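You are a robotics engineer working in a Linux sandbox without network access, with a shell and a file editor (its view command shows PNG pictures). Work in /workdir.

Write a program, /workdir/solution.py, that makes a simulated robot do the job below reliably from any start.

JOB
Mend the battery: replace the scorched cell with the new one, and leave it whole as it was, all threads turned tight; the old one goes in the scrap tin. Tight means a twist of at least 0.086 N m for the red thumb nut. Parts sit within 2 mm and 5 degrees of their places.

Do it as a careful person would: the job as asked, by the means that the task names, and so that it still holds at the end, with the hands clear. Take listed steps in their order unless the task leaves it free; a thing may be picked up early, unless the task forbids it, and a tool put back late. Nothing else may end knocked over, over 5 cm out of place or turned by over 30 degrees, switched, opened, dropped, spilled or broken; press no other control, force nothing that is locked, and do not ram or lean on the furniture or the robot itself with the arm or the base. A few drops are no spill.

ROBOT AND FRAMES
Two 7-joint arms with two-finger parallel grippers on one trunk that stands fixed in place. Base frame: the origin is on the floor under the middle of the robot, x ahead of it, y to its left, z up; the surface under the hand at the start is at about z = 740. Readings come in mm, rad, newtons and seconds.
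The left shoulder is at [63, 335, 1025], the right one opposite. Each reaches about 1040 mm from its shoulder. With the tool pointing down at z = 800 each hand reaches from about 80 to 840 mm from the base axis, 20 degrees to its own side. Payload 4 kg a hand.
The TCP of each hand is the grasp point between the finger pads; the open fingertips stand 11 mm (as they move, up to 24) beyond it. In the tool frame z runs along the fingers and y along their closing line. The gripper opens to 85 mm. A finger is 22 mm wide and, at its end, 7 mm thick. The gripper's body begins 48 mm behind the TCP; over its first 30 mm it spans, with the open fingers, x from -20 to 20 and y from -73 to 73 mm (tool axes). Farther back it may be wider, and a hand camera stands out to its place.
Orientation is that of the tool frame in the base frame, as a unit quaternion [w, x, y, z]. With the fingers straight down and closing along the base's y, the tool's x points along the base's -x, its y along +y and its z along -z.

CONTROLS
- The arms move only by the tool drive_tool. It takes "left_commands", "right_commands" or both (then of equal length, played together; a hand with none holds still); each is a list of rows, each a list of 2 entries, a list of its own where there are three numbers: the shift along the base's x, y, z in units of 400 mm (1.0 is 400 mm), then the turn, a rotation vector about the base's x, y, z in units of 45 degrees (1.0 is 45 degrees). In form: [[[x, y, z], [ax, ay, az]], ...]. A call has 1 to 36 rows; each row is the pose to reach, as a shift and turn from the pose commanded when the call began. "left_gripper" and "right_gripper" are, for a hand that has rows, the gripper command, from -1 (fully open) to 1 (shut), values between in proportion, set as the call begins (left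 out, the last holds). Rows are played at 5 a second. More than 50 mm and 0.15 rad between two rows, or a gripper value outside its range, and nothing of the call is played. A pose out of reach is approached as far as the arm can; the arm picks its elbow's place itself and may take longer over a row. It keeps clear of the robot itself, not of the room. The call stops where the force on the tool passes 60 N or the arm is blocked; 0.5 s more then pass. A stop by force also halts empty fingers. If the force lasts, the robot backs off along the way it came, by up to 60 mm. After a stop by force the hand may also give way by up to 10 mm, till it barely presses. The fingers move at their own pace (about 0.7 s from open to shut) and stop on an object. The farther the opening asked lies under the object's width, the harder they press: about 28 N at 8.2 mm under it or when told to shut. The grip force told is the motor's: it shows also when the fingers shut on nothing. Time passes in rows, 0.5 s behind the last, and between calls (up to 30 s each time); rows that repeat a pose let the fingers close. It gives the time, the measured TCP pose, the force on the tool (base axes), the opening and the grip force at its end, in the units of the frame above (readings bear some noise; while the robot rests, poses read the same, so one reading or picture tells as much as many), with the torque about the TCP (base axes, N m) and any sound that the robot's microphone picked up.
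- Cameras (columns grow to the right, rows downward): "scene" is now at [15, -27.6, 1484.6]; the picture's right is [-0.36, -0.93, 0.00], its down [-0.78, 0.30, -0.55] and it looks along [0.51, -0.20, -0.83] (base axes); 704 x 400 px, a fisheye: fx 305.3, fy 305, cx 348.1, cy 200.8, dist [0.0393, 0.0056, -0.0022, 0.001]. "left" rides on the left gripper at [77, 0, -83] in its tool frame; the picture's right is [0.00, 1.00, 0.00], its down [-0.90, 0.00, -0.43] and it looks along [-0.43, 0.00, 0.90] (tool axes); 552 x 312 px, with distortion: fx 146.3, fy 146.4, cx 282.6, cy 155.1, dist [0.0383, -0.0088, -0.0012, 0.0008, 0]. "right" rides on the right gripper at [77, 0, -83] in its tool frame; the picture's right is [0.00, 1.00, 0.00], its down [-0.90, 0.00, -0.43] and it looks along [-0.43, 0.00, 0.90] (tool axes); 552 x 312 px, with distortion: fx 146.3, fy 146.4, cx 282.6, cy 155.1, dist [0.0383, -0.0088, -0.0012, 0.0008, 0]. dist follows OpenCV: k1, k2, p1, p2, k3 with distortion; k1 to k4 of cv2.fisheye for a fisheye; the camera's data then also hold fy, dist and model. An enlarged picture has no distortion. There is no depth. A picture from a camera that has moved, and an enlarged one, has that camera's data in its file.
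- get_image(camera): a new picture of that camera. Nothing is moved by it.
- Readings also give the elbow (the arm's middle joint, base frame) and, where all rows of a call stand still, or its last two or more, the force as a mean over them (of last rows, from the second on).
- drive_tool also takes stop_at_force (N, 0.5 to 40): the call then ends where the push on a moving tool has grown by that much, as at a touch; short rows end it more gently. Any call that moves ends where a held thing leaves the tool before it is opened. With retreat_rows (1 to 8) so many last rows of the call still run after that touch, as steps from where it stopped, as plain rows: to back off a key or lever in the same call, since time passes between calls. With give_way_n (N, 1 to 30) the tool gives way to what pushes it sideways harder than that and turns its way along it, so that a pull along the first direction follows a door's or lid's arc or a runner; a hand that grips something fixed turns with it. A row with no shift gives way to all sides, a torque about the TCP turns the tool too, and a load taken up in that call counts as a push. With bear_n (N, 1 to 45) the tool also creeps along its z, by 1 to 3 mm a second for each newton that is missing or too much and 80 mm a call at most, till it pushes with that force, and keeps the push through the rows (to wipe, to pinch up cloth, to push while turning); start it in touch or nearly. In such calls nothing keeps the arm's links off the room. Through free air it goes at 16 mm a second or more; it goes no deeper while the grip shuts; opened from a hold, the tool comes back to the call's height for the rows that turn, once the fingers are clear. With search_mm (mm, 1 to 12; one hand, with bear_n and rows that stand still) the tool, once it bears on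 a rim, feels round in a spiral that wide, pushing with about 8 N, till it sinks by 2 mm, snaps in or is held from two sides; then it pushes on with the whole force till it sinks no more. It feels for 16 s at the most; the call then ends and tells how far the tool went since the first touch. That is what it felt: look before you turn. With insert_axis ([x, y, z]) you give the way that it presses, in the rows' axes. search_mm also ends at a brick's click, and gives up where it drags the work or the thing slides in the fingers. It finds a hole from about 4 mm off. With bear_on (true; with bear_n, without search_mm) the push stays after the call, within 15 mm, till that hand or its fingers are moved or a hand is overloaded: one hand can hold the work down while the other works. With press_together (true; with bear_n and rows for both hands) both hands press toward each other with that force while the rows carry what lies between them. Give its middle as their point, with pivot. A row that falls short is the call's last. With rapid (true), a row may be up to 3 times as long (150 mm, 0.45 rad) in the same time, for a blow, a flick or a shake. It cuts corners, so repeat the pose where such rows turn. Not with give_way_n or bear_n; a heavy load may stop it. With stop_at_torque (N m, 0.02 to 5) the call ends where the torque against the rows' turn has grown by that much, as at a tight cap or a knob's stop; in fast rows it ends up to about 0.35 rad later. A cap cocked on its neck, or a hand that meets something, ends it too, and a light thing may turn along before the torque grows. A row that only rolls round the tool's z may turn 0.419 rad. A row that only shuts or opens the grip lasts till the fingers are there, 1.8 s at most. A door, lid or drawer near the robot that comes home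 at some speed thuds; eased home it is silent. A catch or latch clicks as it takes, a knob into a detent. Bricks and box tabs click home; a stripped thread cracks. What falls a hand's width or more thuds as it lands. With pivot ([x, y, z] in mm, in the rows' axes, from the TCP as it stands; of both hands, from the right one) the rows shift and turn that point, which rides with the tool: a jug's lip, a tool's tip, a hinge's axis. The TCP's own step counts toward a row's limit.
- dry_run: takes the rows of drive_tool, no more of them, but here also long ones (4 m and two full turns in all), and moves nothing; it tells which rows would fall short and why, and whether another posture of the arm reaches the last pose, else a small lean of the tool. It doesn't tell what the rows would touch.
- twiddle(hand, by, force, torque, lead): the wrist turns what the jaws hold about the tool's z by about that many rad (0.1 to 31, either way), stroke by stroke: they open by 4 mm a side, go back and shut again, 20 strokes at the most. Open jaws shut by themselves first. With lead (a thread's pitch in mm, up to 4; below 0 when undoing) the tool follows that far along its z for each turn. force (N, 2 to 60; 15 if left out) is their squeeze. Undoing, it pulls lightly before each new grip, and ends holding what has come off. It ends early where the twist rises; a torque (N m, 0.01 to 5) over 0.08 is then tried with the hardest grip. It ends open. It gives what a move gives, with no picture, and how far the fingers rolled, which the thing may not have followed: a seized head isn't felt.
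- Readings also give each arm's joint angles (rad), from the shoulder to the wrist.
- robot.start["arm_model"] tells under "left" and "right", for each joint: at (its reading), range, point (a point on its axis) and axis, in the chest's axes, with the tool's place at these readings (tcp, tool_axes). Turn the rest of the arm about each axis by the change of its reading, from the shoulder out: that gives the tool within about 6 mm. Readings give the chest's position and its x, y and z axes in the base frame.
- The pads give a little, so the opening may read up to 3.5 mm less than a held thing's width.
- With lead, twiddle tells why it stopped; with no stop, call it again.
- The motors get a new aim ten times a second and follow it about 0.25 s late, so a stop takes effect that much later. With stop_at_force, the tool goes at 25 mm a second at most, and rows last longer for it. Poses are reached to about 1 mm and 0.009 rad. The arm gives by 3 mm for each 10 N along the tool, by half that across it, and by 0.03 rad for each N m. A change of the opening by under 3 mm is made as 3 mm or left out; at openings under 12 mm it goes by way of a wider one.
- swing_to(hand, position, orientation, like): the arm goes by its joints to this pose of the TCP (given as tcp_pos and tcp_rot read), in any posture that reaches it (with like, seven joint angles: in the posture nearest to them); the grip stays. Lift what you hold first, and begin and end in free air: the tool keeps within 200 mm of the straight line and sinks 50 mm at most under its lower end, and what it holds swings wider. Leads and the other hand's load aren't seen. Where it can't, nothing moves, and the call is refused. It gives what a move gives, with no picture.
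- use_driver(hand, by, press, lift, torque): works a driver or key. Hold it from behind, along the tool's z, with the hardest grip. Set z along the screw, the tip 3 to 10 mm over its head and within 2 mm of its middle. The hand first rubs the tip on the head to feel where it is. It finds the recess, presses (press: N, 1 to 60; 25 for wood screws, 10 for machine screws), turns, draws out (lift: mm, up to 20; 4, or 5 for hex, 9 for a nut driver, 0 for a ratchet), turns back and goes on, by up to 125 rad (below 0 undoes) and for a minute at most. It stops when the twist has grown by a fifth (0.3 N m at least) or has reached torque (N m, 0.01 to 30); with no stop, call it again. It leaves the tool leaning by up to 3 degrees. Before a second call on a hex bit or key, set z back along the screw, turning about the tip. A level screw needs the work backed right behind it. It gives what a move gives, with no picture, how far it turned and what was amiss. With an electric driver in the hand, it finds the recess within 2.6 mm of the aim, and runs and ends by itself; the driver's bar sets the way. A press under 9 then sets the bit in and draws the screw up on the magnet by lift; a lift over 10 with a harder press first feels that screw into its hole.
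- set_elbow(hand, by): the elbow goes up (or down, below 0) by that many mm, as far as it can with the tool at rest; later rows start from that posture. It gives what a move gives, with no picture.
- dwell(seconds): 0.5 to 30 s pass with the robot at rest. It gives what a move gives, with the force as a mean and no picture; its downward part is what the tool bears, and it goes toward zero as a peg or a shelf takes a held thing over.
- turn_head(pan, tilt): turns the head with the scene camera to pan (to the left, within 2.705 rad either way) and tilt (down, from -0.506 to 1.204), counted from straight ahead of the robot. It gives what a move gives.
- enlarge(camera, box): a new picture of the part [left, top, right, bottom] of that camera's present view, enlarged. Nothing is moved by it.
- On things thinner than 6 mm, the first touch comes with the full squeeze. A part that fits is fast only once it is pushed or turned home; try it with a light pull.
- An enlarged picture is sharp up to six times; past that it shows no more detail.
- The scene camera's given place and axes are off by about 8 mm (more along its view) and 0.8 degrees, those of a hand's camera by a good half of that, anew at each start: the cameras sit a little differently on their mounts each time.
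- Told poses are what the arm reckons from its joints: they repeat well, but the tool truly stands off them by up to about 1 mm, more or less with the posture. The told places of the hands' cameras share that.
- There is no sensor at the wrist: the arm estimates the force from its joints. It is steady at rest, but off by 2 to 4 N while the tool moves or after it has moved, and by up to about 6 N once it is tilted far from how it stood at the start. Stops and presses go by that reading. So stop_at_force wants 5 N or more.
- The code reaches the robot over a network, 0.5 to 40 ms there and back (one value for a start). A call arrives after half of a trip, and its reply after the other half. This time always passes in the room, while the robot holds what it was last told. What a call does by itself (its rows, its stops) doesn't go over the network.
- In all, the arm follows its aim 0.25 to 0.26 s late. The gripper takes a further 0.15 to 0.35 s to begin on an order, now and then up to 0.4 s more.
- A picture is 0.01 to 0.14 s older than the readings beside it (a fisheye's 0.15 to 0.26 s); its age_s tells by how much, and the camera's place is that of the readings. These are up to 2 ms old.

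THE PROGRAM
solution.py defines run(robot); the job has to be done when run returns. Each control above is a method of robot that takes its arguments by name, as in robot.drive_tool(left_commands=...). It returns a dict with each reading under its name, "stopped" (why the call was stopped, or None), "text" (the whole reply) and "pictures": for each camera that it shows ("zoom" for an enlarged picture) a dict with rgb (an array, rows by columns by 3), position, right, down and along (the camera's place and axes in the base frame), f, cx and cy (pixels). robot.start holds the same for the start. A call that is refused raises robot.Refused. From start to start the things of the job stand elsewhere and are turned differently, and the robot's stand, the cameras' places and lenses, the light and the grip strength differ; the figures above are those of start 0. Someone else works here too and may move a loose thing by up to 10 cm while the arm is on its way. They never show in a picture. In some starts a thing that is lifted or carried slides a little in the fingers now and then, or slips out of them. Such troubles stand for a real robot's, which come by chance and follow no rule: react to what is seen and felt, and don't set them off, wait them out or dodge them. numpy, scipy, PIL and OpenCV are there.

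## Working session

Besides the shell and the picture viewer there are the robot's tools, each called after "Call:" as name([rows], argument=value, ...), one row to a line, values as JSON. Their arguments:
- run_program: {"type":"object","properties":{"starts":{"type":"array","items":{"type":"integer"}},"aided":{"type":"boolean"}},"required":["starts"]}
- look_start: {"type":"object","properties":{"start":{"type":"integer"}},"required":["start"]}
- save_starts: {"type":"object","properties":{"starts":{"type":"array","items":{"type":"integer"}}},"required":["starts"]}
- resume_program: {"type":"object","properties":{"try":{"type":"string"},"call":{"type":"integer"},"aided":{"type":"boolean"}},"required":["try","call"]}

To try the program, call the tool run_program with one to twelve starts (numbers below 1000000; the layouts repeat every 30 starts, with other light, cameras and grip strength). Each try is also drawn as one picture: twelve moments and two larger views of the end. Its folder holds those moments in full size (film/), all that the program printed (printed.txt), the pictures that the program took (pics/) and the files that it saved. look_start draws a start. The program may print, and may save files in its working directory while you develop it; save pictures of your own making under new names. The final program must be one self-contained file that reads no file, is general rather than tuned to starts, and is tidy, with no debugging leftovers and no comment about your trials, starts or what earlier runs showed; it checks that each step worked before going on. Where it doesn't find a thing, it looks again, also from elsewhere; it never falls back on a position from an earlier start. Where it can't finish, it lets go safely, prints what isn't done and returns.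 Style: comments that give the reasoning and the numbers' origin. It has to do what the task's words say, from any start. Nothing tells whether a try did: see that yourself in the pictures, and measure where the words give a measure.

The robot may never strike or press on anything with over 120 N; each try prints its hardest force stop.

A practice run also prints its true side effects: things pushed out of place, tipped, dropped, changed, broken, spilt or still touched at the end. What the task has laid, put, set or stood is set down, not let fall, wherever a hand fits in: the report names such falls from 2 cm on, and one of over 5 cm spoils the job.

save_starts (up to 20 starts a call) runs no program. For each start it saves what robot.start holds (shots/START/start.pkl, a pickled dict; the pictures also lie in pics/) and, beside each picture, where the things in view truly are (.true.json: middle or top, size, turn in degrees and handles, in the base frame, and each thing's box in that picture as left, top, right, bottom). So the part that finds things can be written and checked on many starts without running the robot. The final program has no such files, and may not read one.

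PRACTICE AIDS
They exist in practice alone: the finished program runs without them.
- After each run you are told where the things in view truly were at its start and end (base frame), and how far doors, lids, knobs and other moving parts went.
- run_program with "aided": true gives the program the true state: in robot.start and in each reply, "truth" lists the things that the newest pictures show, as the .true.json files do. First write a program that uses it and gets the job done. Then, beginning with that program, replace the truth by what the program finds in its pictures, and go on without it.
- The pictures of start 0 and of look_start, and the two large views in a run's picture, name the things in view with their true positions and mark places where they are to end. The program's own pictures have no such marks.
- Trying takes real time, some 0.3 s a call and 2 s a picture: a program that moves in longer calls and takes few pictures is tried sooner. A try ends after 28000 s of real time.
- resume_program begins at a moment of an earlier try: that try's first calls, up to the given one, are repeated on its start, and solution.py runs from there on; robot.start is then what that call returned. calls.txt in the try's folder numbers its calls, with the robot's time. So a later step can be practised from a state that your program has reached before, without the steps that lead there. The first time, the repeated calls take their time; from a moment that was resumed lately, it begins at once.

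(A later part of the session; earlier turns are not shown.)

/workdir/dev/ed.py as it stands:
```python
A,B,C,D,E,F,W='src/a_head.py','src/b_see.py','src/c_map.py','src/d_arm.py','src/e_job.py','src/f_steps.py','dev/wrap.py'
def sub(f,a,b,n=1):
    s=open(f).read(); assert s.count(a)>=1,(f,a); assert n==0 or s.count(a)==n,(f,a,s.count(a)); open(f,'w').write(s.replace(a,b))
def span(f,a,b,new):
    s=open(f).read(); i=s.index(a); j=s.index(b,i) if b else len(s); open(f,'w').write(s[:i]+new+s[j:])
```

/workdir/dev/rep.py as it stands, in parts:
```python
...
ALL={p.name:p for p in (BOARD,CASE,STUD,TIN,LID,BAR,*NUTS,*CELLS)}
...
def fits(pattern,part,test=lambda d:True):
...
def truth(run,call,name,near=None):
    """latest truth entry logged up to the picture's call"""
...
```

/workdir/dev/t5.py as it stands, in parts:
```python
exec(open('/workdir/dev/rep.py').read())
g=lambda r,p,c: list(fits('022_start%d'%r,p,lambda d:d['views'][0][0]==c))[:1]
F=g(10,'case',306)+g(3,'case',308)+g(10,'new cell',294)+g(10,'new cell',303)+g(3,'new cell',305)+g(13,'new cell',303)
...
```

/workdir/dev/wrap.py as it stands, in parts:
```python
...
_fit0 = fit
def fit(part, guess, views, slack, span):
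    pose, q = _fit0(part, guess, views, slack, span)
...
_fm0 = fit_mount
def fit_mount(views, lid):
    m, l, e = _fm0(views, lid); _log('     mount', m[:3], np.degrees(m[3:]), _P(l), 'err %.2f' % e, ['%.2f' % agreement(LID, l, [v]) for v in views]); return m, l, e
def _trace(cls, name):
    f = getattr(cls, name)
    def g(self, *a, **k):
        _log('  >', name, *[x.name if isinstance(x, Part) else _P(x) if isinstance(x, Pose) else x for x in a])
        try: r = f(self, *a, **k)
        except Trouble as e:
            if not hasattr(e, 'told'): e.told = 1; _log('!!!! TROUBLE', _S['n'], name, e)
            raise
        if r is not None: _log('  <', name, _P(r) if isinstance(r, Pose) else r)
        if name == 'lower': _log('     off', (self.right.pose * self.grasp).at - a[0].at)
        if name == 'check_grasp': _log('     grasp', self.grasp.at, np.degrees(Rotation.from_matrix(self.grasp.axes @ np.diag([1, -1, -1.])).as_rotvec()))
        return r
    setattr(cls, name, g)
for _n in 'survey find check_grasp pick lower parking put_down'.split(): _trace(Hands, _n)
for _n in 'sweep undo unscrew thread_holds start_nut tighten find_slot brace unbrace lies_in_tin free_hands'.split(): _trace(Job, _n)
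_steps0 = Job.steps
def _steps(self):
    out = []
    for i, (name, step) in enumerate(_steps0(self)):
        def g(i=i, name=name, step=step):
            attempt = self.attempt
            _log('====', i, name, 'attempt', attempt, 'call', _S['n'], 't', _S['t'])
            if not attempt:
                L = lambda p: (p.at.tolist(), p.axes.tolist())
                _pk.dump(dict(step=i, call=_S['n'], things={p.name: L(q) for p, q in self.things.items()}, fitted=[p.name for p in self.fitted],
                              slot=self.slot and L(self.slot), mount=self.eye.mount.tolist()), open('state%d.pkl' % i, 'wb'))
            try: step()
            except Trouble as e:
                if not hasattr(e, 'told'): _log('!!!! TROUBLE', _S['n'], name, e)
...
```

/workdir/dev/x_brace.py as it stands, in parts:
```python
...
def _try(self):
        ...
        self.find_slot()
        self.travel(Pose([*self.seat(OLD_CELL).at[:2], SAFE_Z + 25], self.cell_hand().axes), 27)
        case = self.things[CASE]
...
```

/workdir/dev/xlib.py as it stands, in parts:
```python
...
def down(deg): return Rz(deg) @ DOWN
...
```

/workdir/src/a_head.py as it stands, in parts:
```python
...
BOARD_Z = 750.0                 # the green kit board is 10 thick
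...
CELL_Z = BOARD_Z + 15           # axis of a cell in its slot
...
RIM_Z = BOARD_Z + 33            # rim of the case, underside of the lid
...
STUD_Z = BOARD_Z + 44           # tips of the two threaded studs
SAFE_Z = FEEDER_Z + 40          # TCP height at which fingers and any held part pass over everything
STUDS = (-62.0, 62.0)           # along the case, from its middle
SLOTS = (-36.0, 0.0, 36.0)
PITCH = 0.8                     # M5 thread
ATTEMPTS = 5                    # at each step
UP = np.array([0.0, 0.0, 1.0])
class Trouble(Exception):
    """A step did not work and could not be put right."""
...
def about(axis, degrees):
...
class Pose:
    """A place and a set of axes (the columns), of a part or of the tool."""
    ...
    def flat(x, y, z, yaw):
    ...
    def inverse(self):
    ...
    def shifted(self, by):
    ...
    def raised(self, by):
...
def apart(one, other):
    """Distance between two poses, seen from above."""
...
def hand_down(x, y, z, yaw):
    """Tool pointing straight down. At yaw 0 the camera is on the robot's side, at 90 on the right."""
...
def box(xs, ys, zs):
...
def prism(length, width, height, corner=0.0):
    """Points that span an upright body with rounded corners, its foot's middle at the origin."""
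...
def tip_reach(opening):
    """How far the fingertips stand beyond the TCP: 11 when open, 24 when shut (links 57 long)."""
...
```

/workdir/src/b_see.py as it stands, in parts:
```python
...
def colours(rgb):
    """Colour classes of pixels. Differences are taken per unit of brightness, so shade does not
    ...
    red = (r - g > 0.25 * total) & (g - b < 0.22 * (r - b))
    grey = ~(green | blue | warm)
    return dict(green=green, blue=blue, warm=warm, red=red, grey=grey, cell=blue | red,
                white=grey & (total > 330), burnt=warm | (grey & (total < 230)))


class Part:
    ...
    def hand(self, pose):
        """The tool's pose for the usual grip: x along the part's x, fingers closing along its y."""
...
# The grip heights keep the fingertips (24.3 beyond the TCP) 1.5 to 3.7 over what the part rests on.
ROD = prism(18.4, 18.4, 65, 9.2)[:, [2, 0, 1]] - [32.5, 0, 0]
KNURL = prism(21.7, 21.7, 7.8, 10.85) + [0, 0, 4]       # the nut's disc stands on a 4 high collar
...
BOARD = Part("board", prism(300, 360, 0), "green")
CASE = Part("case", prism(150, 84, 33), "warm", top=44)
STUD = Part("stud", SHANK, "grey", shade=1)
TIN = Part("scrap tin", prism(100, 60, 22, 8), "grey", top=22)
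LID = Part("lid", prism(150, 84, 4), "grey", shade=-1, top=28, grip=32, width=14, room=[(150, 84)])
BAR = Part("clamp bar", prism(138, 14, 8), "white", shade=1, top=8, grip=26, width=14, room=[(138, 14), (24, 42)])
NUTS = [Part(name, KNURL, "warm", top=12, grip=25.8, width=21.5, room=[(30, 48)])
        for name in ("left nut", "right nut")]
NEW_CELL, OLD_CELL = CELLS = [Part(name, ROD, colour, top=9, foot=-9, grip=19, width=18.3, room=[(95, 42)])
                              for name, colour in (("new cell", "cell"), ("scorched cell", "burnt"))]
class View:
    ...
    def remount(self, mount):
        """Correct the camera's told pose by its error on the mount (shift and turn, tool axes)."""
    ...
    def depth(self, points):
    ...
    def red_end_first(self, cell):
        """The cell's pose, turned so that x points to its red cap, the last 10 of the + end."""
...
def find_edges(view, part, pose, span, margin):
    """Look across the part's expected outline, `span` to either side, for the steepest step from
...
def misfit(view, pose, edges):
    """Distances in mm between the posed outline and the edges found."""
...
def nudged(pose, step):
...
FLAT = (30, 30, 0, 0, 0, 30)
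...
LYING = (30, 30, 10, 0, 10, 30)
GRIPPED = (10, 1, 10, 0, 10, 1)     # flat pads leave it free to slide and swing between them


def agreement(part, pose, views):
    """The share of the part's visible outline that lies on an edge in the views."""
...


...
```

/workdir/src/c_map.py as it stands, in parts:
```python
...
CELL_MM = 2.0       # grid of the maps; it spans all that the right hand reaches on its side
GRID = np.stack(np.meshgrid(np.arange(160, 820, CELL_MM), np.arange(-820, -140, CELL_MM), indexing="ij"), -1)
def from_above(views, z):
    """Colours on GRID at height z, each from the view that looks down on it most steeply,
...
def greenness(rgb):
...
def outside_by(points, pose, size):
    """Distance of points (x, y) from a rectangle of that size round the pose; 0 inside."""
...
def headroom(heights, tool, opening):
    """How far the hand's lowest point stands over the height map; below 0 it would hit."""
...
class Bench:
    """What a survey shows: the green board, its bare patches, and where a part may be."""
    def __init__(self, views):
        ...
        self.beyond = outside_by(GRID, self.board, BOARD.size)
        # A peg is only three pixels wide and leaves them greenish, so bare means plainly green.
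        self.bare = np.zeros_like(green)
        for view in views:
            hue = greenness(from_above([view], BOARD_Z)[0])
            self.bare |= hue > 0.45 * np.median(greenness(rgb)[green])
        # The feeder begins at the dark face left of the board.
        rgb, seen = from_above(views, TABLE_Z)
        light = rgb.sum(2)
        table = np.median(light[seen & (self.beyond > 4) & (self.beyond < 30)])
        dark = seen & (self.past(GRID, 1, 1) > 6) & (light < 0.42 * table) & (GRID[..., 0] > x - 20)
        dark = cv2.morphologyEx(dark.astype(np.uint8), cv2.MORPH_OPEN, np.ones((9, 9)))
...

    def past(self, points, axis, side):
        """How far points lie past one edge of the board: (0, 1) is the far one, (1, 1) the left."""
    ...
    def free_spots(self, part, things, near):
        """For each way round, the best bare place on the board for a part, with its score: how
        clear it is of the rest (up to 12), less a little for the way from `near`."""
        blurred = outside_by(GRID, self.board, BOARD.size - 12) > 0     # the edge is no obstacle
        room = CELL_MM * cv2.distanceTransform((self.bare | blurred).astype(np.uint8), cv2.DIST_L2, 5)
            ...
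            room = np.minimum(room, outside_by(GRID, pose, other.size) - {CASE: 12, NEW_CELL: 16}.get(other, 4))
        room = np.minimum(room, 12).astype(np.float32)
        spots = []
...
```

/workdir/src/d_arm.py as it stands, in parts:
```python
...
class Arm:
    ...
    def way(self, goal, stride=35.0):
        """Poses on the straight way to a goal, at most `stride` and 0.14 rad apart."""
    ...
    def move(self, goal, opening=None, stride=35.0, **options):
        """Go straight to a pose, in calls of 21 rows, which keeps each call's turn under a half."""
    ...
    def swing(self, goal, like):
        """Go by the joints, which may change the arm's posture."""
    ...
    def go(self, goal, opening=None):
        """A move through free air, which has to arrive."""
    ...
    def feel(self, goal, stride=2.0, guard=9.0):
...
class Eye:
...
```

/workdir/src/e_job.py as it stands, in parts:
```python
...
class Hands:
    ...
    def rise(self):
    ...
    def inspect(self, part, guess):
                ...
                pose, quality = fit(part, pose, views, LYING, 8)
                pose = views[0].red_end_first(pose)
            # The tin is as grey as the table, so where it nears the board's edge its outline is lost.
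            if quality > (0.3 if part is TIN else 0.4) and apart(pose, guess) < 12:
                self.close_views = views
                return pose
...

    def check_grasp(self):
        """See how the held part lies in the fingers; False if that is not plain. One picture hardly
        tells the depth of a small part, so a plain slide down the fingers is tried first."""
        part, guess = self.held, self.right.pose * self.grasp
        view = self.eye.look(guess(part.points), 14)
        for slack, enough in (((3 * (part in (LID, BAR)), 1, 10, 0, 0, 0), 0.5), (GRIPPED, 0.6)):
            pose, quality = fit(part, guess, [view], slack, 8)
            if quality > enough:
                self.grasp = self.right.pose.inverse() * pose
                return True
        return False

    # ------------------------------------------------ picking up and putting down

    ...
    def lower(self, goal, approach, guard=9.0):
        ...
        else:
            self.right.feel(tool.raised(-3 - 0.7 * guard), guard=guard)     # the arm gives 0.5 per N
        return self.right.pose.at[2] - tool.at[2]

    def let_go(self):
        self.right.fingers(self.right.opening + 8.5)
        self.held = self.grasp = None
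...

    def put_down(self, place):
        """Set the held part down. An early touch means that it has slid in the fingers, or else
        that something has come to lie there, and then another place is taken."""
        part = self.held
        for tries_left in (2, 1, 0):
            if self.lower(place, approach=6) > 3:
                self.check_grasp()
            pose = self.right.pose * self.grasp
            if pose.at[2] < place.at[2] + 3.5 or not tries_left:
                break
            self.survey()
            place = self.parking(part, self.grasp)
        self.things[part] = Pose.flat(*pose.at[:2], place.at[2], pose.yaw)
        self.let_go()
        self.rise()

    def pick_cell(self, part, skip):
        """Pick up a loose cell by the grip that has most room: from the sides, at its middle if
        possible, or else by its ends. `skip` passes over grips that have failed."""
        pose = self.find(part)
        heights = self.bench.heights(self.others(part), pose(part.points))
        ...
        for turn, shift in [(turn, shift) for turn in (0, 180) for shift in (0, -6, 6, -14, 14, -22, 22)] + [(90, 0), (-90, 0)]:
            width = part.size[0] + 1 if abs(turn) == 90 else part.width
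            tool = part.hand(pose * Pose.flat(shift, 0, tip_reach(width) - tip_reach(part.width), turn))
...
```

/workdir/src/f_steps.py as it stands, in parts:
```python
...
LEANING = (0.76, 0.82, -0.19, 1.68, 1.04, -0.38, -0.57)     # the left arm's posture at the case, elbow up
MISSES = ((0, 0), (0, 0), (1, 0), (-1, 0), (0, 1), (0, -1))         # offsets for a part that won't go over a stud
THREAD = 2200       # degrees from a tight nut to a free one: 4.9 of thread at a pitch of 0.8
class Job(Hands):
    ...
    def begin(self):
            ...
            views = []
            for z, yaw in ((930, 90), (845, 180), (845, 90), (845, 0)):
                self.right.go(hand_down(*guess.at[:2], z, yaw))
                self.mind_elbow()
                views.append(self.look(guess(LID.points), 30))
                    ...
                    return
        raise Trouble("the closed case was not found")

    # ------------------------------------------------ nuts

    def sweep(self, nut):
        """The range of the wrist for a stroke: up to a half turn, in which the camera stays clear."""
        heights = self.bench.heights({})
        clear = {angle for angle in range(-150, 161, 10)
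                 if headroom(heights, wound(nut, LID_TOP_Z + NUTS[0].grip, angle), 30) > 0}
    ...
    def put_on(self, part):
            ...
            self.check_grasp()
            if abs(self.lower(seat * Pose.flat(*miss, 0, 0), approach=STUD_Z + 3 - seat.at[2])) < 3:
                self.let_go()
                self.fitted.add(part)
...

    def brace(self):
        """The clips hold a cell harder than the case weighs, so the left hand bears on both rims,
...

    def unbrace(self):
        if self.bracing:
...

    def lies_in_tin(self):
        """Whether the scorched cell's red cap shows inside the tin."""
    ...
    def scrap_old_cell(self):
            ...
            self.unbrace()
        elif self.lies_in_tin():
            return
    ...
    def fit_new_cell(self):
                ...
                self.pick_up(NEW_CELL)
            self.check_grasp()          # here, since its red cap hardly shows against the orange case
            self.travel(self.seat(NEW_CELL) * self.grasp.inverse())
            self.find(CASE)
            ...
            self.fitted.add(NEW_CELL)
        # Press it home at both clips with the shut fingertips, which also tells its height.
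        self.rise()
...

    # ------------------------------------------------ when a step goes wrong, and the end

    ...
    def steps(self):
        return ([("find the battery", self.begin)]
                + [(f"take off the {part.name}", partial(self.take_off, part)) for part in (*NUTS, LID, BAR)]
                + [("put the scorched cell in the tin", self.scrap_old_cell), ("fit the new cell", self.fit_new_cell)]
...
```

```bash
cd /workdir && cp -r src /workdir/dev/src_022 && python3 - <<'E'
exec(open('dev/ed.py').read())
# colours
sub(B,'''    grey = ~(green | blue | warm)
    return dict(green=green, blue=blue, warm=warm, red=red, grey=grey, cell=blue | red,
                white=grey & (total > 330), burnt=warm | (grey & (total < 230)))''',
'''    grey = ~(green | blue | warm)
    white = grey & (total > 330)
    return dict(green=green, blue=blue, warm=warm, red=red, grey=grey, white=white,
                cell=blue | red, burnt=warm | (grey & (total < 230)), labelled=warm | white)''')
sub(B,'''prism(150, 84, 33), "warm", top=44)''','''prism(150, 84, 33), "labelled", top=44)      # orange, with a white label''')
sub(B,'''ROD = prism(18.4, 18.4, 65, 9.2)[:, [2, 0, 1]] - [32.5, 0, 0]''','''ROD = prism(18.4, 18.4, 63.5, 9.2)[:, [2, 0, 1]] - [31.75, 0, 0]        # a cell without its 1.5 long + pole''')
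span(B,'def agreement(','def fit(part','''def matches(part, pose, view):
    """The points of the part's outline (part frame) that lie on an edge, and how many are in view."""
    edges = find_edges(view, part, pose, 1.2, 1.5)
    return edges[0][np.abs(misfit(view, pose, edges)) < 0.4 + 0.7 * view.depth(pose.at) / view.f], edges[3]


def agreement(part, pose, views):
    """The share of the part's visible outline that lies on an edge in the views."""
    found = [matches(part, pose, view) for view in views]
    return sum(len(hits) for hits, _ in found) / max(sum(count for _, count in found), 30 * len(views))


def end_shows(part, pose, view):
    """Whether an end of the part is where the pose has it: its sides alone agree all along its length."""
    return np.sum(np.abs(matches(part, pose, view)[0][:, 0]) > part.size[0] / 2 - 2.5) >= 4


''')
span(B,'def fit_mount(','','''def fit_mount(views, lid):
    """The camera's error on its mount, from views of the closed case taken with the hand turned,
    shifted and raised: only the true mount lets one lid and its two nuts explain them all."""
    def bodies(values):
        pose = nudged(lid, [values[6], values[7], 0, 0, 0, values[8]])
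        return [(LID, pose)] + [(NUTS[i], pose * Pose.flat(*values[9 + 2 * i:11 + 2 * i] + [stud, 0], 4, 0))
                                for i, stud in enumerate(STUDS)]

    def mount(values):
        return np.r_[values[:3], np.radians(values[3:6])]

    def errors(values):
        for view in views:
            view.remount(mount(values))
        return np.concatenate([misfit(view, pose, e) * (1 if part is LID else 0.5)
                               for view, found in zip(views, edges) for (part, pose), e in zip(bodies(values), found)])

    def residuals(values):
        # Cauchy's loss for the edges alone; the mount is told to be off by some 5 mm and 0.5 degrees.
        error, scale = errors(values), width / 4
        return np.r_[np.sign(error) * scale * np.sqrt(np.log1p((error / scale) ** 2)),
                     values * 0.5 / ([5] * 3 + [0.5] * 3 + [30] * 3 + [1] * 4)]

    values = np.zeros(13)
    for width in (14.0, 9.0, 5.0, 2.5, 1.2):
        edges = [[find_edges(v, part, pose, width, 1 + width / 2) for part, pose in bodies(values)] for v in views]
        values = least_squares(residuals, values, max_nfev=15).x
        error = np.median(np.abs(errors(values)))
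    return mount(values), bodies(values)[0][1], error
''')
# parking
span(C,'        # A peg is only three pixels wide','        # The feeder begins','''        # A peg is only three pixels wide and leaves them greenish, so bare means plainly green.
        self.bare = np.zeros_like(green)
        for view in views:
            hue = greenness(from_above([view], BOARD_Z)[0])
            self.bare |= hue > 0.45 * np.median(greenness(rgb)[green])
''')
sub(C,'''        dark = seen & (self.past''','''        self.bare |= seen & (self.beyond > 0) & colours(rgb)["grey"] & (light > 0.6 * table)
        dark = seen & (self.past''')
sub(C,'''        # The feeder begins at the dark face left of the board.
''','''        # Round the board, light grey is bare table. The feeder begins at the dark face on the left.
''')
span(C,'        blurred = outside_by(GRID','        room = np.minimum(room, 12)','''        edge = (outside_by(GRID, self.board, BOARD.size - 12) > 0) & (self.beyond < 10)     # is no obstacle
        room = CELL_MM * cv2.distanceTransform((self.bare | edge).astype(np.uint8), cv2.DIST_L2, 5)
        inside = -np.max([self.past(GRID, axis, side) for axis in (0, 1) for side in (-1, 1)], 0)
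        # The lid may overhang, with its middle 15 inside the edge at least.
        room = np.minimum(room, np.minimum(inside + 27, 9 + inside / 6) if part is LID else inside)
        for other, pose in things.items():
            # The case creeps while its nuts are turned, and the fingers need room beside a cell.
            # To come near these counts three times as much as to lie on pegs.
            room = np.minimum(room, 3 * (outside_by(GRID, pose, other.size) - {CASE: 12, NEW_CELL: 16}.get(other, 5)))
''')
# inspect, check_grasp
sub(E,'''                pose = views[0].red_end_first(pose)
''','''                pose = views[0].red_end_first(pose) * Pose.flat(0.75, 0, 0, 0)      # half its pole
''')
sub(E,'''            if quality > (0.3 if part is TIN else 0.4) and apart(pose, guess) < 12:
''','''            whole = part in NUTS or end_shows(part, pose, views[0])
            if quality > (0.28 if part is TIN else 0.4) and whole and apart(pose, guess) < 12:
''')
span(E,'    def check_grasp(','    # ------------------------------------------------ picking up','''    def check_grasp(self):
        """See whether a held nut or the lid has slid down the fingers, or the lid has swung. The
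        bar and the cells show too little of their depth, and have no more than 6 to slide."""
        part, guess = self.held, self.right.pose * self.grasp
        if part in (LID, *NUTS):
            view = self.eye.look(guess(part.points), 14)
            for slack in (SLID, GRIPPED)[:1 + (part is LID)]:
                pose, quality = fit(part, guess, [view], slack, 8)
                if quality > 0.55:
                    self.grasp = self.right.pose.inverse() * pose
                    return

''')
sub(B,'''GRIPPED = (10''','''SLID = (0, 1, 10, 0, 0, 0)
GRIPPED = (10''')
sub(E,'''            self.right.feel(tool.raised(-3 - 0.7 * guard), guard=guard)     # the arm gives 0.5 per N
        return self.right.pose.at[2] - tool.at[2]
''','''            self.right.feel(tool.raised(-3 - 0.7 * guard), guard=guard)     # the arm gives 0.5 per N
        if self.right.pose.at[2] > tool.at[2] + 2.5:
            self.check_grasp()
        return (self.right.pose * self.grasp).at[2] - goal.at[2]
''')
span(E,'    def put_down(','    def pick_cell(','''    def put_down(self, place):
        """Set the held part down. A slide in the fingers or a peg makes it touch up to 7 early; if it
        is more, something has come to lie there, and another place is taken."""
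        part = self.held
        for _ in range(3):
            if self.lower(place, approach=6) < 7:
                break
            self.survey()
            for other in (TIN, NEW_CELL):
                if other in self.others(part):
                    self.find(other)
            place = self.parking(part, self.grasp)
        else:
            self.lower(place, approach=6)
        pose = self.right.pose * self.grasp
        self.things[part] = Pose.flat(*pose.at[:2], place.at[2], pose.yaw)
        self.let_go()
        self.rise()

''')
sub(E,'''part.size[0] + 1 if abs(turn) == 90''','''CELL_LENGTH if abs(turn) == 90''')
sub(A,'''PITCH = 0.8 ''','''CELL_LENGTH = 65.0
PITCH = 0.8 ''')
# begin
sub(F,'''            for z, yaw in ((930, 90), (845, 180), (845, 90), (845, 0)):
                self.right.go(hand_down(*guess.at[:2], z, yaw))
''','''            for ahead, z, yaw in ((0, 930, 90), (0, 845, 180), (55, 845, 90), (-55, 845, 90), (0, 845, 0)):
                self.right.go(hand_down(guess.at[0] + ahead, guess.at[1], z, yaw))
''')
sub(F,'''        raise Trouble("the closed case was not found")
''','''        raise Trouble("the closed case was not found")

    def take_stock(self):
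        """Nothing is opened before all that the job needs is found, and known as in the way."""
        self.survey()
        self.find(TIN)
        self.find(NEW_CELL)
''')
sub(F,'''        return ([("find the battery", self.begin)]
''','''        return ([("find the battery", self.begin), ("find the tin and the new cell", self.take_stock)]
''')
# put_on
sub(F,'''            if abs(self.lower(seat * Pose.flat(*miss, 0, 0), approach=STUD_Z + 3 - seat.at[2])) < 3:
''','''            # With one hole over its stud it would tip, and be too high by half the stud.
            stud = STUD_Z - seat.at[2]
            if abs(self.lower(seat * Pose.flat(*miss, 0, 0), approach=stud + 3)) < stud / 3:
''')
# brace
span(F,'    def brace(self):','    def unbrace(','''    def holds(self):
        """Poses and openings for the left hand, best first. A fingertip lies on each of two rims at
        the case's left end, across it or across a corner; the hand leans far out, to leave the
        room above to the right hand."""
        case, heights = self.things[CASE], self.bench.heights({})
        along = min(-42, self.slot.at[0] - 22)
        holds = []
        for skew in (-60, -45, -30, -12, 12, 30, 45, 60):
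            sine, cosine, side = abs(np.sin(np.radians(skew))), np.cos(np.radians(skew)), np.sign(skew)
            chord = min(2 * RIM[1] / cosine, (RIM[0] + along) / sine)
            middle = case([along - sine * chord / 2, side * (cosine * chord / 2 - RIM[1]), RIM_Z - BOARD_Z])
            opening, heading = chord - 4.4, case.yaw + 180 + skew       # the pads' middles over the rims
            for lean in (55, 65, 45):
                axes = hand_down(0, 0, 0, heading).axes @ about([0, 1, 0], lean)
                tool = Pose(middle + axes @ [11, 0, 2 - tip_reach(opening)], axes)
                # The wrist is 310 behind the TCP and reaches 735 from the shoulder; with the elbow
                # up, the hand can come from headings up to 130.
                stretch = np.linalg.norm(tool([0, 0, -310]) - LEFT_SHOULDER)
                cost = abs(heading - 105) + abs(skew) / 2 + abs(lean - 55) + 3 * max(heading - 125, 0)
                cost += 3 * max(stretch - 700, 0) - 10 * min(headroom(heights, tool, opening) - 5, 0)
                holds.append((cost, len(holds), tool, opening))
        return [hold[2:] for hold in sorted(holds)]

    def brace(self):
        """The clips hold a cell harder than the case weighs, so the left hand bears on the case."""
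        for tool, opening in self.holds()[self.attempt:]:
            try:
                self.left.swing(tool.shifted(40 * UP - 60 * tool.axes[:, 2]), like=LEANING)
                break
            except self.left.robot.Refused:
                continue
        else:
            raise Trouble("the left hand cannot get to the case")
        self.bracing = self.left.pose
        self.left.go(tool.raised(12), opening)
        if self.left.feel(tool.raised(-12)) or abs(self.left.pose.at[2] - tool.at[2] - 1) > 4:
            raise Trouble("the left hand did not find the case's rim")
        self.left.move(self.left.pose.raised(-8))       # the arm gives, and so bears on with about 9 N

''')
sub(F,'''    def lies_in_tin(self):''','''    def pull_out(self, part, high=0.0):
        """Take a cell out of the slot, where it lies that much too high."""
        self.travel(Pose([*self.seat(part).at[:2], SAFE_Z + 25], self.cell_hand().axes), 27)
        self.brace()
        case, quality = fit(CASE, self.things[CASE], [self.look(self.things[CASE](CASE.points), 10)], FLAT, 8)
        if quality > 0.5:
            self.things[CASE] = case
        self.pick(part, self.seat(part).raised(high), self.cell_hand().raised(high))
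        self.unbrace()

    def lies_in_tin(self):''')
span(F,'''            self.travel(Pose([*self.seat(OLD_CELL).at[:2], SAFE_Z + 25]''','''        elif self.lies_in_tin''','''            self.pull_out(OLD_CELL)
''')
sub(F,'''            self.check_grasp()          # here, since its red cap hardly shows against the orange case
''','')
span(F,'''        # Press it home at both clips''','''    # ------------------------------------------------ when a step''','''        high = self.press_home()
        if abs(high) > 2.5:
            self.fitted.discard(NEW_CELL)
            if high > 0:
                self.find(CASE)
                self.pull_out(NEW_CELL, high)
            raise Trouble("the new cell does not sit in its clips")

    def press_home(self):
        """Press on the new cell at both clips with the shut fingertips; gives how much too high it is."""
        self.rise()
        heights = []
        for along in (-14, 14, -14):        # the first place again, for a cell that rocks
            tool = self.cell_hand().shifted(along * self.seat(NEW_CELL).axes[:, 0])
            tool.at[2] = CELL_Z + NEW_CELL.top + tip_reach(0)
            self.right.go(tool.raised(25), 0)
            self.right.feel(tool.raised(-14), guard=18)
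            heights.append(self.right.pose.at[2] - tool.at[2])
            self.right.go(tool.raised(25))
        return max(heights[1:], key=abs)

''')
sub(F,'''MISSES = ((0, 0)''','''LEFT_SHOULDER = (63, 335, 1025)
RIM = (73.5, 40.5)  # the middle of the case's walls, from its centre
MISSES = ((0, 0)''')
sub(W,"'sweep undo unscrew thread_holds start_nut tighten find_slot brace unbrace lies_in_tin free_hands'","'undo unscrew thread_holds start_nut tighten find_slot brace unbrace lies_in_tin free_hands press_home'")
E
python3 dev/build.py dev && cat dev/t3.py dev/t7.py
```

```text
exec(open('/workdir/dev/rep.py').read())
for _f in sorted(glob.glob('/workdir/src/[de]_*.py')): exec(open(_f).read())
run='022_start14'
F=list(fits(run,'board'))
print([f['views'][0].call for f in F])
st=pickle.load(open(f'runs/{run}/state3.pkl','rb')); print(st['call'],st['fitted'],{k:np.round(v[0]) for k,v in st['things'].items()})
d=[f for f in F if f['views'][0].call>st['call']][0]
h=Hands.__new__(Hands); h.bench=Bench(d['views']); h.things={ALL[n]:Pose(*q) for n,q in st['things'].items()}; h.fitted={ALL[n] for n in st['fitted']}
heights=h.bench.heights(h.things)
for s,p in h.bench.free_spots(LID,h.things,h.things[CASE]):
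    t=LID.hand(p); print('%.1f'%s,p.at,round(p.yaw),round(wind(t)),'%.1f'%headroom(heights,t,27))
exec(open('/workdir/dev/rep.py').read())
F=list(fits('022_start14','board'))
d=[f for f in F if f['views'][0].call==221][0]
b=Bench(d['views'])
ims=[]
for v in d['views']:
    rgb,_=from_above([v],BOARD_Z); ims.append(rgb[:,:,::-1].astype(np.uint8))
ims.append(np.dstack([b.bare*255]*3).astype(np.uint8))
im=np.hstack([i[::-1,::-1][50:290,50:300] for i in ims]); cv2.imwrite('v/a.png',cv2.resize(im,None,fx=2,fy=2,interpolation=cv2.INTER_NEAREST))
```

```bash
cd /workdir && cat > dev/t3.py <<'E'
exec(open('/workdir/dev/rep.py').read())
for _f in sorted(glob.glob('/workdir/src/[de]_*.py')): exec(open(_f).read())
ims=[]
for run in ['022_start%d'%s for s in (14,0,1,3,9,10,12,13,32)]:
    F=list(fits(run,'board'))
    st=pickle.load(open(f'runs/{run}/state1.pkl','rb'))
    d=[f for f in F if f['views'][0].call>st['call']][0]
    h=Hands.__new__(Hands); h.bench=Bench(d['views']); h.things={ALL[n]:Pose(*q) for n,q in st['things'].items()}; h.fitted={ALL[n] for n in st['fitted']}
    for part,tn in ((TIN,'tin'),(NEW_CELL,'cell')):
        t=truth(run,d['views'][1].call+1,tn)
        if t is not None: h.things[part]=Pose.flat(t[0],t[1],750-part.foot,t[3]+90)
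    rgb=from_above(d['views'],BOARD_Z)[0][:,:,::-1].astype(np.uint8).copy()
    rgb[~h.bench.bare]//=2
    txt=''
    for part in (*NUTS,LID,BAR):
        p=h.parking(part); sc=[s for s,q in h.bench.free_spots(part,h.others(part),h.things[CASE]) if apart(p,q)<1]
        h.things[part]=p; h.fitted.discard(part); txt+=' %.0f'%max(sc)
    for part,p in h.things.items():
        c=p(box((-part.size[0]/2,part.size[0]/2),(-part.size[1]/2,part.size[1]/2),(0,)))[[0,1,3,2],:2]
        cv2.polylines(rgb,[((c-GRID[0,0])/2)[:,::-1].round().astype(np.int32)],True,(0,255,255),1)
    im=cv2.resize(rgb[::-1,::-1][45:305,30:310],None,fx=1.6,fy=1.6); cv2.putText(im,run[9:]+':'+txt,(3,16),0,0.55,(0,255,255),1); ims.append(im)
cv2.imwrite('v/a.png',np.vstack([np.hstack(ims[i:i+3]) for i in (0,3,6)]))
E
time python3 dev/t3.py
```

```text
Traceback (most recent call last):
  File "/workdir/dev/t3.py", line 17, in <module>
    h.things[part]=p; h.fitted.discard(part); txt+=' %.0f'%max(sc)
                                                           ~~~^^^^
ValueError: max() iterable argument is empty

real	0m1.380s
user	0m1.477s
sys	0m0.083s
```

View /workdir/v/a.png

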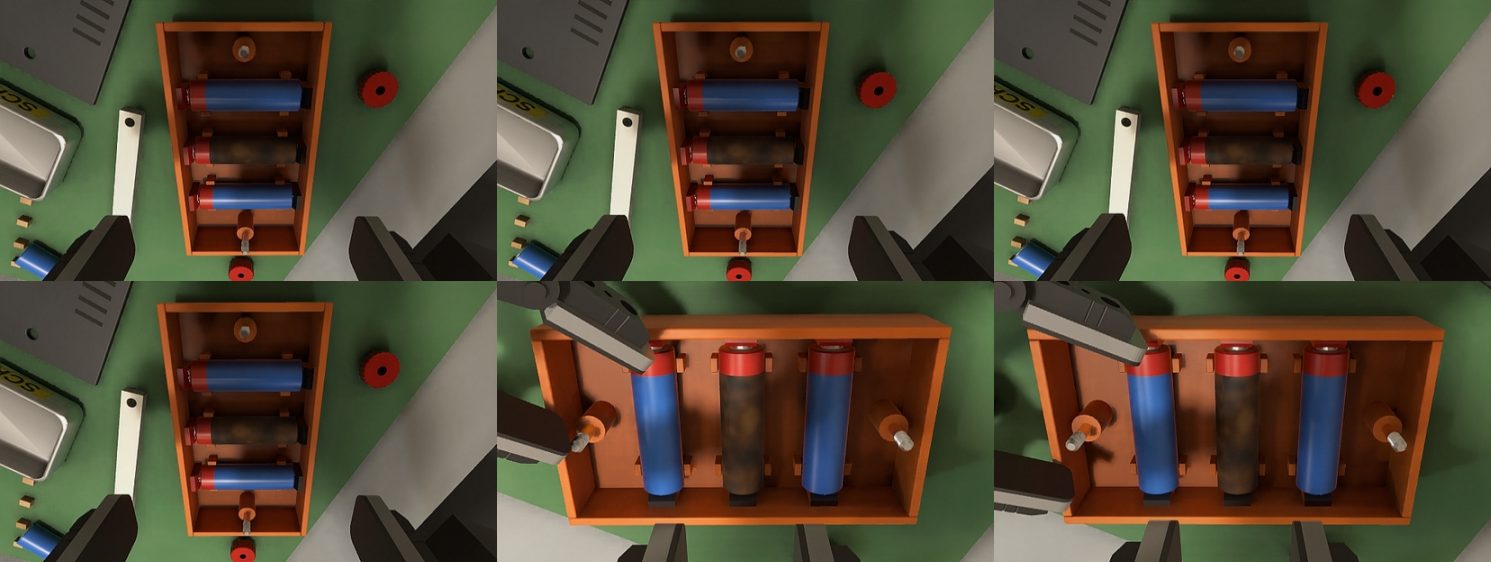

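```bash
cd /workdir && sed -i 's/if apart(p,q)<1\]/if apart(p,q)<1] or [99]/' dev/t3.py && time python3 dev/t3.py
```

```text
real	0m26.408s
user	0m26.443s
sys	0m0.232s
```

View /workdir/v/a.png

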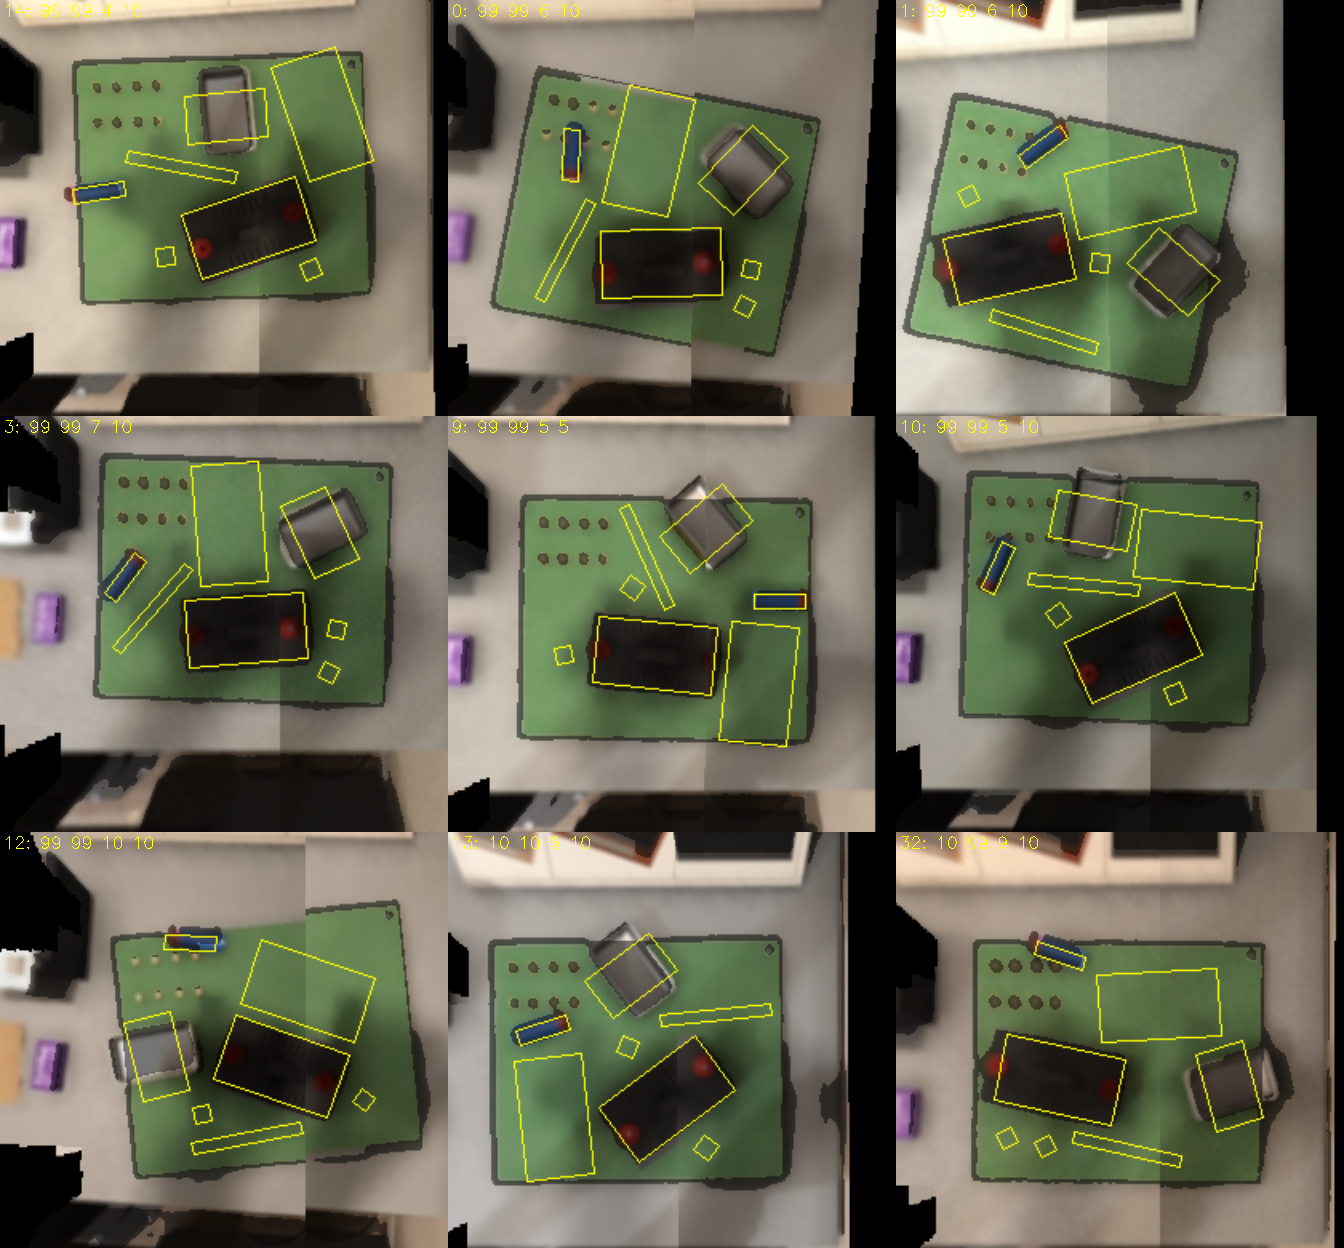

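Call:
run_program(starts=[0,33,12,43,44,53,15,16,17,19,20,21], aided=true)

```text
start 0: the program ran to its end; ended at 1109 s after 537 calls; force stops 0; side effects: none; picture: runs/026_start0/film.png
truly, at the start (base frame, mm): battery case middle [400.0, -468.0, 772.0], turned -85.0 degrees; battery case lid middle [400.0, -468.0, 797.0], turned -85.0 degrees; cell middle [535.0, -355.0, 759.0], turned 88.0 degrees; red thumb nut middle [395.0, -406.0, 793.0], turned -85.0 degrees; red thumb nut middle [406.0, -530.0, 793.0], turned -85.0 degrees; scrap tin top [516.0, -570.0, 754.0], turned -133.0 degrees; mailer right front ear middle [338.0, -60.0, 741.0], turned to -0.0 degrees (shut 90.0, open 0.0); mailer right outer wall middle [425.0, -70.0, 741.0], turned to -0.0 degrees (shut 90.0, open 0.0); mailer front wall middle [337.0, 50.0, 741.0], turned to 0.0 degrees (shut 90.0, open 0.0); mailer middle [425.0, 50.0, 741.0], turned -90.0 degrees; mailer right wall top middle [425.0, -105.0, 741.0], turned to 0.0 degrees (shut 90.0, open 0.0); label middle [525.0, -190.0, 816.0], turned -90.0 degrees; mailer right inner wall middle [425.0, -139.0, 741.0], turned to 0.0 degrees (shut 90.0, open 0.0); mailer right back ear middle [512.0, -60.0, 741.0], turned to 0.0 degrees (shut 90.0, open 0.0); mailer back wall middle [513.0, 50.0, 741.0], turned to -0.0 degrees (shut 90.0, open 0.0); mailer left front ear middle [338.0, 160.0, 741.0], turned to -0.0 degrees (shut 90.0, open 0.0)
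truly, at the end (base frame, mm): battery case middle [389.0, -455.0, 772.0], turned -84.0 degrees; battery case lid middle [389.0, -455.0, 797.0], turned -84.0 degrees; cell middle [389.0, -455.0, 765.0], turned -84.0 degrees; red thumb nut middle [383.0, -394.0, 793.0], turned -160.0 degrees; red thumb nut middle [396.0, -517.0, 793.0], turned 148.0 degrees; scorched cell middle [505.0, -559.0, 763.0], turned -44.0 degrees; scrap tin top [515.0, -569.0, 754.0], turned -133.0 degrees; green kit board middle [464.0, -460.0, 748.0], turned -98.0 degrees; scrap tin middle [515.0, -569.0, 761.0], turned -133.0 degrees; mailer front wall middle [337.0, 50.0, 741.0], turned to 0.0 degrees (shut 90.0, open 0.0); mailer left front ear middle [338.0, 160.0, 741.0], turned to -0.0 degrees (shut 90.0, open 0.0); mailer middle [425.0, 50.0, 741.0], turned -90.0 degrees; mailer left outer wall middle [425.0, 170.0, 741.0], turned to -0.0 degrees (shut 90.0, open 0.0); mailer left wall top middle [425.0, 205.0, 741.0], turned to 0.0 degrees (shut 90.0, open 0.0); label middle [525.0, -190.0, 816.0], turned -90.0 degrees; mailer back wall middle [513.0, 50.0, 741.0], turned to -0.0 degrees (shut 90.0, open 0.0)
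truly, parts that move: mailer right front ear turns from 90 (shut) to 0 (open) degrees: -0 at the start, -0 to -0 on the way, -0 at the end; mailer right outer wall turns from 90 (shut) to 0 (open) degrees: -0 at the start, -0 to -0 on the way, -0 at the end; mailer front wall turns from 90 (shut) to 0 (open) degrees: 0 at the start, 0 to 0 on the way, 0 at the end; mailer right wall top turns from 90 (shut) to 0 (open) degrees: 0 at the start, 0 to 0 on the way, 0 at the end; mailer right inner wall turns from 90 (shut) to 0 (open) degrees: 0 at the start, 0 to 0 on the way, 0 at the end; mailer right back ear turns from 90 (shut) to 0 (open) degrees: 0 at the start, 0 to 0 on the way, 0 at the end; mailer back wall turns from 90 (shut) to 0 (open) degrees: -0 at the start, -0 to -0 on the way, -0 at the end; mailer left front ear turns from 90 (shut) to 0 (open) degrees: -0 at the start, -0 to -0 on the way, -0 at the end
The battery is mended.

start 33: the program ran to its end; ended at 1096 s after 536 calls; force stops 0; side effects: none; picture: runs/026_start33/film.png
truly, at the start (base frame, mm): battery case middle [462.0, -510.0, 772.0], turned -86.0 degrees; battery case lid middle [462.0, -510.0, 797.0], turned -86.0 degrees; cell middle [527.0, -358.0, 759.0], turned -127.0 degrees; red thumb nut middle [457.0, -448.0, 793.0], turned -86.0 degrees; red thumb nut middle [466.0, -571.0, 793.0], turned -86.0 degrees; scrap tin top [583.0, -601.0, 754.0], turned 115.0 degrees; mailer front wall middle [387.0, 0.0, 741.0], turned to 0.0 degrees (shut 90.0, open 0.0); scrap tin middle [583.0, -601.0, 761.0], turned 115.0 degrees; green kit board middle [522.0, -506.0, 748.0], turned -92.0 degrees; mailer middle [475.0, 0.0, 741.0], turned -90.0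 degrees; mailer right front ear middle [388.0, -110.0, 741.0], turned to -0.0 degrees (shut 90.0, open 0.0); mailer left front ear middle [388.0, 110.0, 741.0], turned to -0.0 degrees (shut 90.0, open 0.0); mailer right outer wall middle [475.0, -120.0, 741.0], turned to -0.0 degrees (shut 90.0, open 0.0); mailer left outer wall middle [475.0, 120.0, 741.0], turned to -0.0 degrees (shut 90.0, open 0.0); mailer right wall top middle [475.0, -155.0, 741.0], turned to 0.0 degrees (shut 90.0, open 0.0); mailer back wall middle [563.0, 0.0, 741.0], turned to -0.0 degrees (shut 90.0, open 0.0)
truly, at the end (base frame, mm): battery case middle [469.0, -497.0, 772.0], turned -88.0 degrees; battery case lid middle [469.0, -497.0, 797.0], turned -89.0 degrees; cell middle [469.0, -497.0, 765.0], turned -88.0 degrees; red thumb nut middle [467.0, -435.0, 793.0], turned -173.0 degrees; red thumb nut middle [471.0, -559.0, 793.0], turned 171.0 degrees; scorched cell middle [584.0, -602.0, 763.0], turned -154.0 degrees; scrap tin top [583.0, -601.0, 754.0], turned 115.0 degrees; green kit board middle [522.0, -506.0, 748.0], turned -92.0 degrees; scrap tin middle [583.0, -601.0, 761.0], turned 115.0 degrees; mailer left front ear middle [388.0, 110.0, 741.0], turned to -0.0 degrees (shut 90.0, open 0.0); mailer front wall middle [387.0, 0.0, 741.0], turned to 0.0 degrees (shut 90.0, open 0.0); mailer left outer wall middle [475.0, 120.0, 741.0], turned to -0.0 degrees (shut 90.0, open 0.0); mailer left wall top middle [475.0, 155.0, 741.0], turned to 0.0 degrees (shut 90.0, open 0.0); label middle [575.0, -240.0, 816.0], turned -90.0 degrees; mailer left inner wall middle [475.0, 189.0, 741.0], turned to 0.0 degrees (shut 90.0, open 0.0); mailer middle [475.0, 0.0, 741.0], turned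 -90.0 degrees
truly, parts that move: mailer front wall turns from 90 (shut) to 0 (open) degrees: 0 at the start, 0 to 0 on the way, 0 at the end; mailer right front ear turns from 90 (shut) to 0 (open) degrees: -0 at the start, -0 to -0 on the way, -0 at the end; mailer left front ear turns from 90 (shut) to 0 (open) degrees: -0 at the start, -0 to -0 on the way, -0 at the end; mailer right outer wall turns from 90 (shut) to 0 (open) degrees: -0 at the start, -0 to -0 on the way, -0 at the end; mailer left outer wall turns from 90 (shut) to 0 (open) degrees: -0 at the start, -0 to -0 on the way, -0 at the end; mailer right wall top turns from 90 (shut) to 0 (open) degrees: 0 at the start, 0 to 0 on the way, 0 at the end; mailer back wall turns from 90 (shut) to 0 (open) degrees: -0 at the start, -0 to -0 on the way, -0 at the end; mailer left wall top turns from 90 (shut) to 0 (open) degrees: 0 at the start, 0 to 0 on the way, 0 at the end
The battery is mended.

start 12: the program ran to its end; ended at 1135 s after 562 calls; force stops 0; side effects: none; picture: runs/026_start12/film.png
truly, at the start (base frame, mm): battery case middle [437.0, -553.0, 772.0], turned -105.0 degrees; battery case lid middle [437.0, -553.0, 797.0], turned -105.0 degrees; cell middle [590.0, -439.0, 759.0], turned -3.0 degrees; red thumb nut middle [453.0, -493.0, 793.0], turned -105.0 degrees; red thumb nut middle [421.0, -613.0, 793.0], turned -105.0 degrees; scrap tin top [448.0, -397.0, 754.0], turned -76.0 degrees; mailer front wall middle [337.0, 0.0, 741.0], turned to 0.0 degrees (shut 90.0, open 0.0); mailer middle [425.0, 0.0, 741.0], turned -90.0 degrees; mailer right front ear middle [338.0, -110.0, 741.0], turned to -0.0 degrees (shut 90.0, open 0.0); mailer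 right outer wall middle [425.0, -120.0, 741.0], turned to -0.0 degrees (shut 90.0, open 0.0); green kit board middle [470.0, -532.0, 748.0], turned -80.0 degrees; mailer right wall top middle [425.0, -155.0, 741.0], turned to 0.0 degrees (shut 90.0, open 0.0); mailer back wall middle [513.0, 0.0, 741.0], turned to -0.0 degrees (shut 90.0, open 0.0); mailer left front ear middle [338.0, 110.0, 741.0], turned to -0.0 degrees (shut 90.0, open 0.0); mailer right back ear middle [512.0, -110.0, 741.0], turned to 0.0 degrees (shut 90.0, open 0.0); scrap tin middle [448.0, -397.0, 761.0], turned -76.0 degrees
truly, at the end (base frame, mm): battery case middle [417.0, -557.0, 772.0], turned -104.0 degrees; battery case lid middle [417.0, -557.0, 797.0], turned -104.0 degrees; cell middle [417.0, -557.0, 765.0], turned -104.0 degrees; red thumb nut middle [432.0, -497.0, 793.0], turned -176.0 degrees; red thumb nut middle [403.0, -617.0, 793.0], turned 168.0 degrees; scorched cell middle [446.0, -398.0, 763.0], turned -165.0 degrees; scrap tin top [445.0, -398.0, 754.0], turned -74.0 degrees; green kit board middle [470.0, -532.0, 748.0], turned -80.0 degrees; scrap tin middle [445.0, -398.0, 761.0], turned -74.0 degrees; mailer left front ear middle [338.0, 110.0, 741.0], turned to -0.0 degrees (shut 90.0, open 0.0); mailer left outer wall middle [425.0, 120.0, 741.0], turned to -0.0 degrees (shut 90.0, open 0.0); mailer left wall top middle [425.0, 155.0, 741.0], turned to 0.0 degrees (shut 90.0, open 0.0); mailer left inner wall middle [425.0, 189.0, 741.0], turned to 0.0 degrees (shut 90.0, open 0.0); mailer front wall middle [337.0, 0.0, 741.0], turned to 0.0 degrees (shut 90.0, open 0.0); mailer middle [425.0, 0.0, 741.0], turned -90.0 degrees; mailer left back ear middle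 [512.0, 110.0, 741.0], turned to 0.0 degrees (shut 90.0, open 0.0)
truly, parts that move: mailer front wall turns from 90 (shut) to 0 (open) degrees: 0 at the start, 0 to 0 on the way, 0 at the end; mailer right front ear turns from 90 (shut) to 0 (open) degrees: -0 at the start, -0 to -0 on the way, -0 at the end; mailer right outer wall turns from 90 (shut) to 0 (open) degrees: -0 at the start, -0 to -0 on the way, -0 at the end; mailer right wall top turns from 90 (shut) to 0 (open) degrees: 0 at the start, 0 to 0 on the way, 0 at the end; mailer back wall turns from 90 (shut) to 0 (open) degrees: -0 at the start, -0 to -0 on the way, -0 at the end; mailer left front ear turns from 90 (shut) to 0 (open) degrees: -0 at the start, -0 to -0 on the way, -0 at the end; mailer right back ear turns from 90 (shut) to 0 (open) degrees: 0 at the start, 0 to 0 on the way, 0 at the end; mailer left outer wall turns from 90 (shut) to 0 (open) degrees: -0 at the start, -0 to -0 on the way, -0 at the end
The battery is mended.

start 43: the program ran to its end; ended at 1123 s after 546 calls; force stops 0; side effects: none; picture: runs/026_start43/film.png
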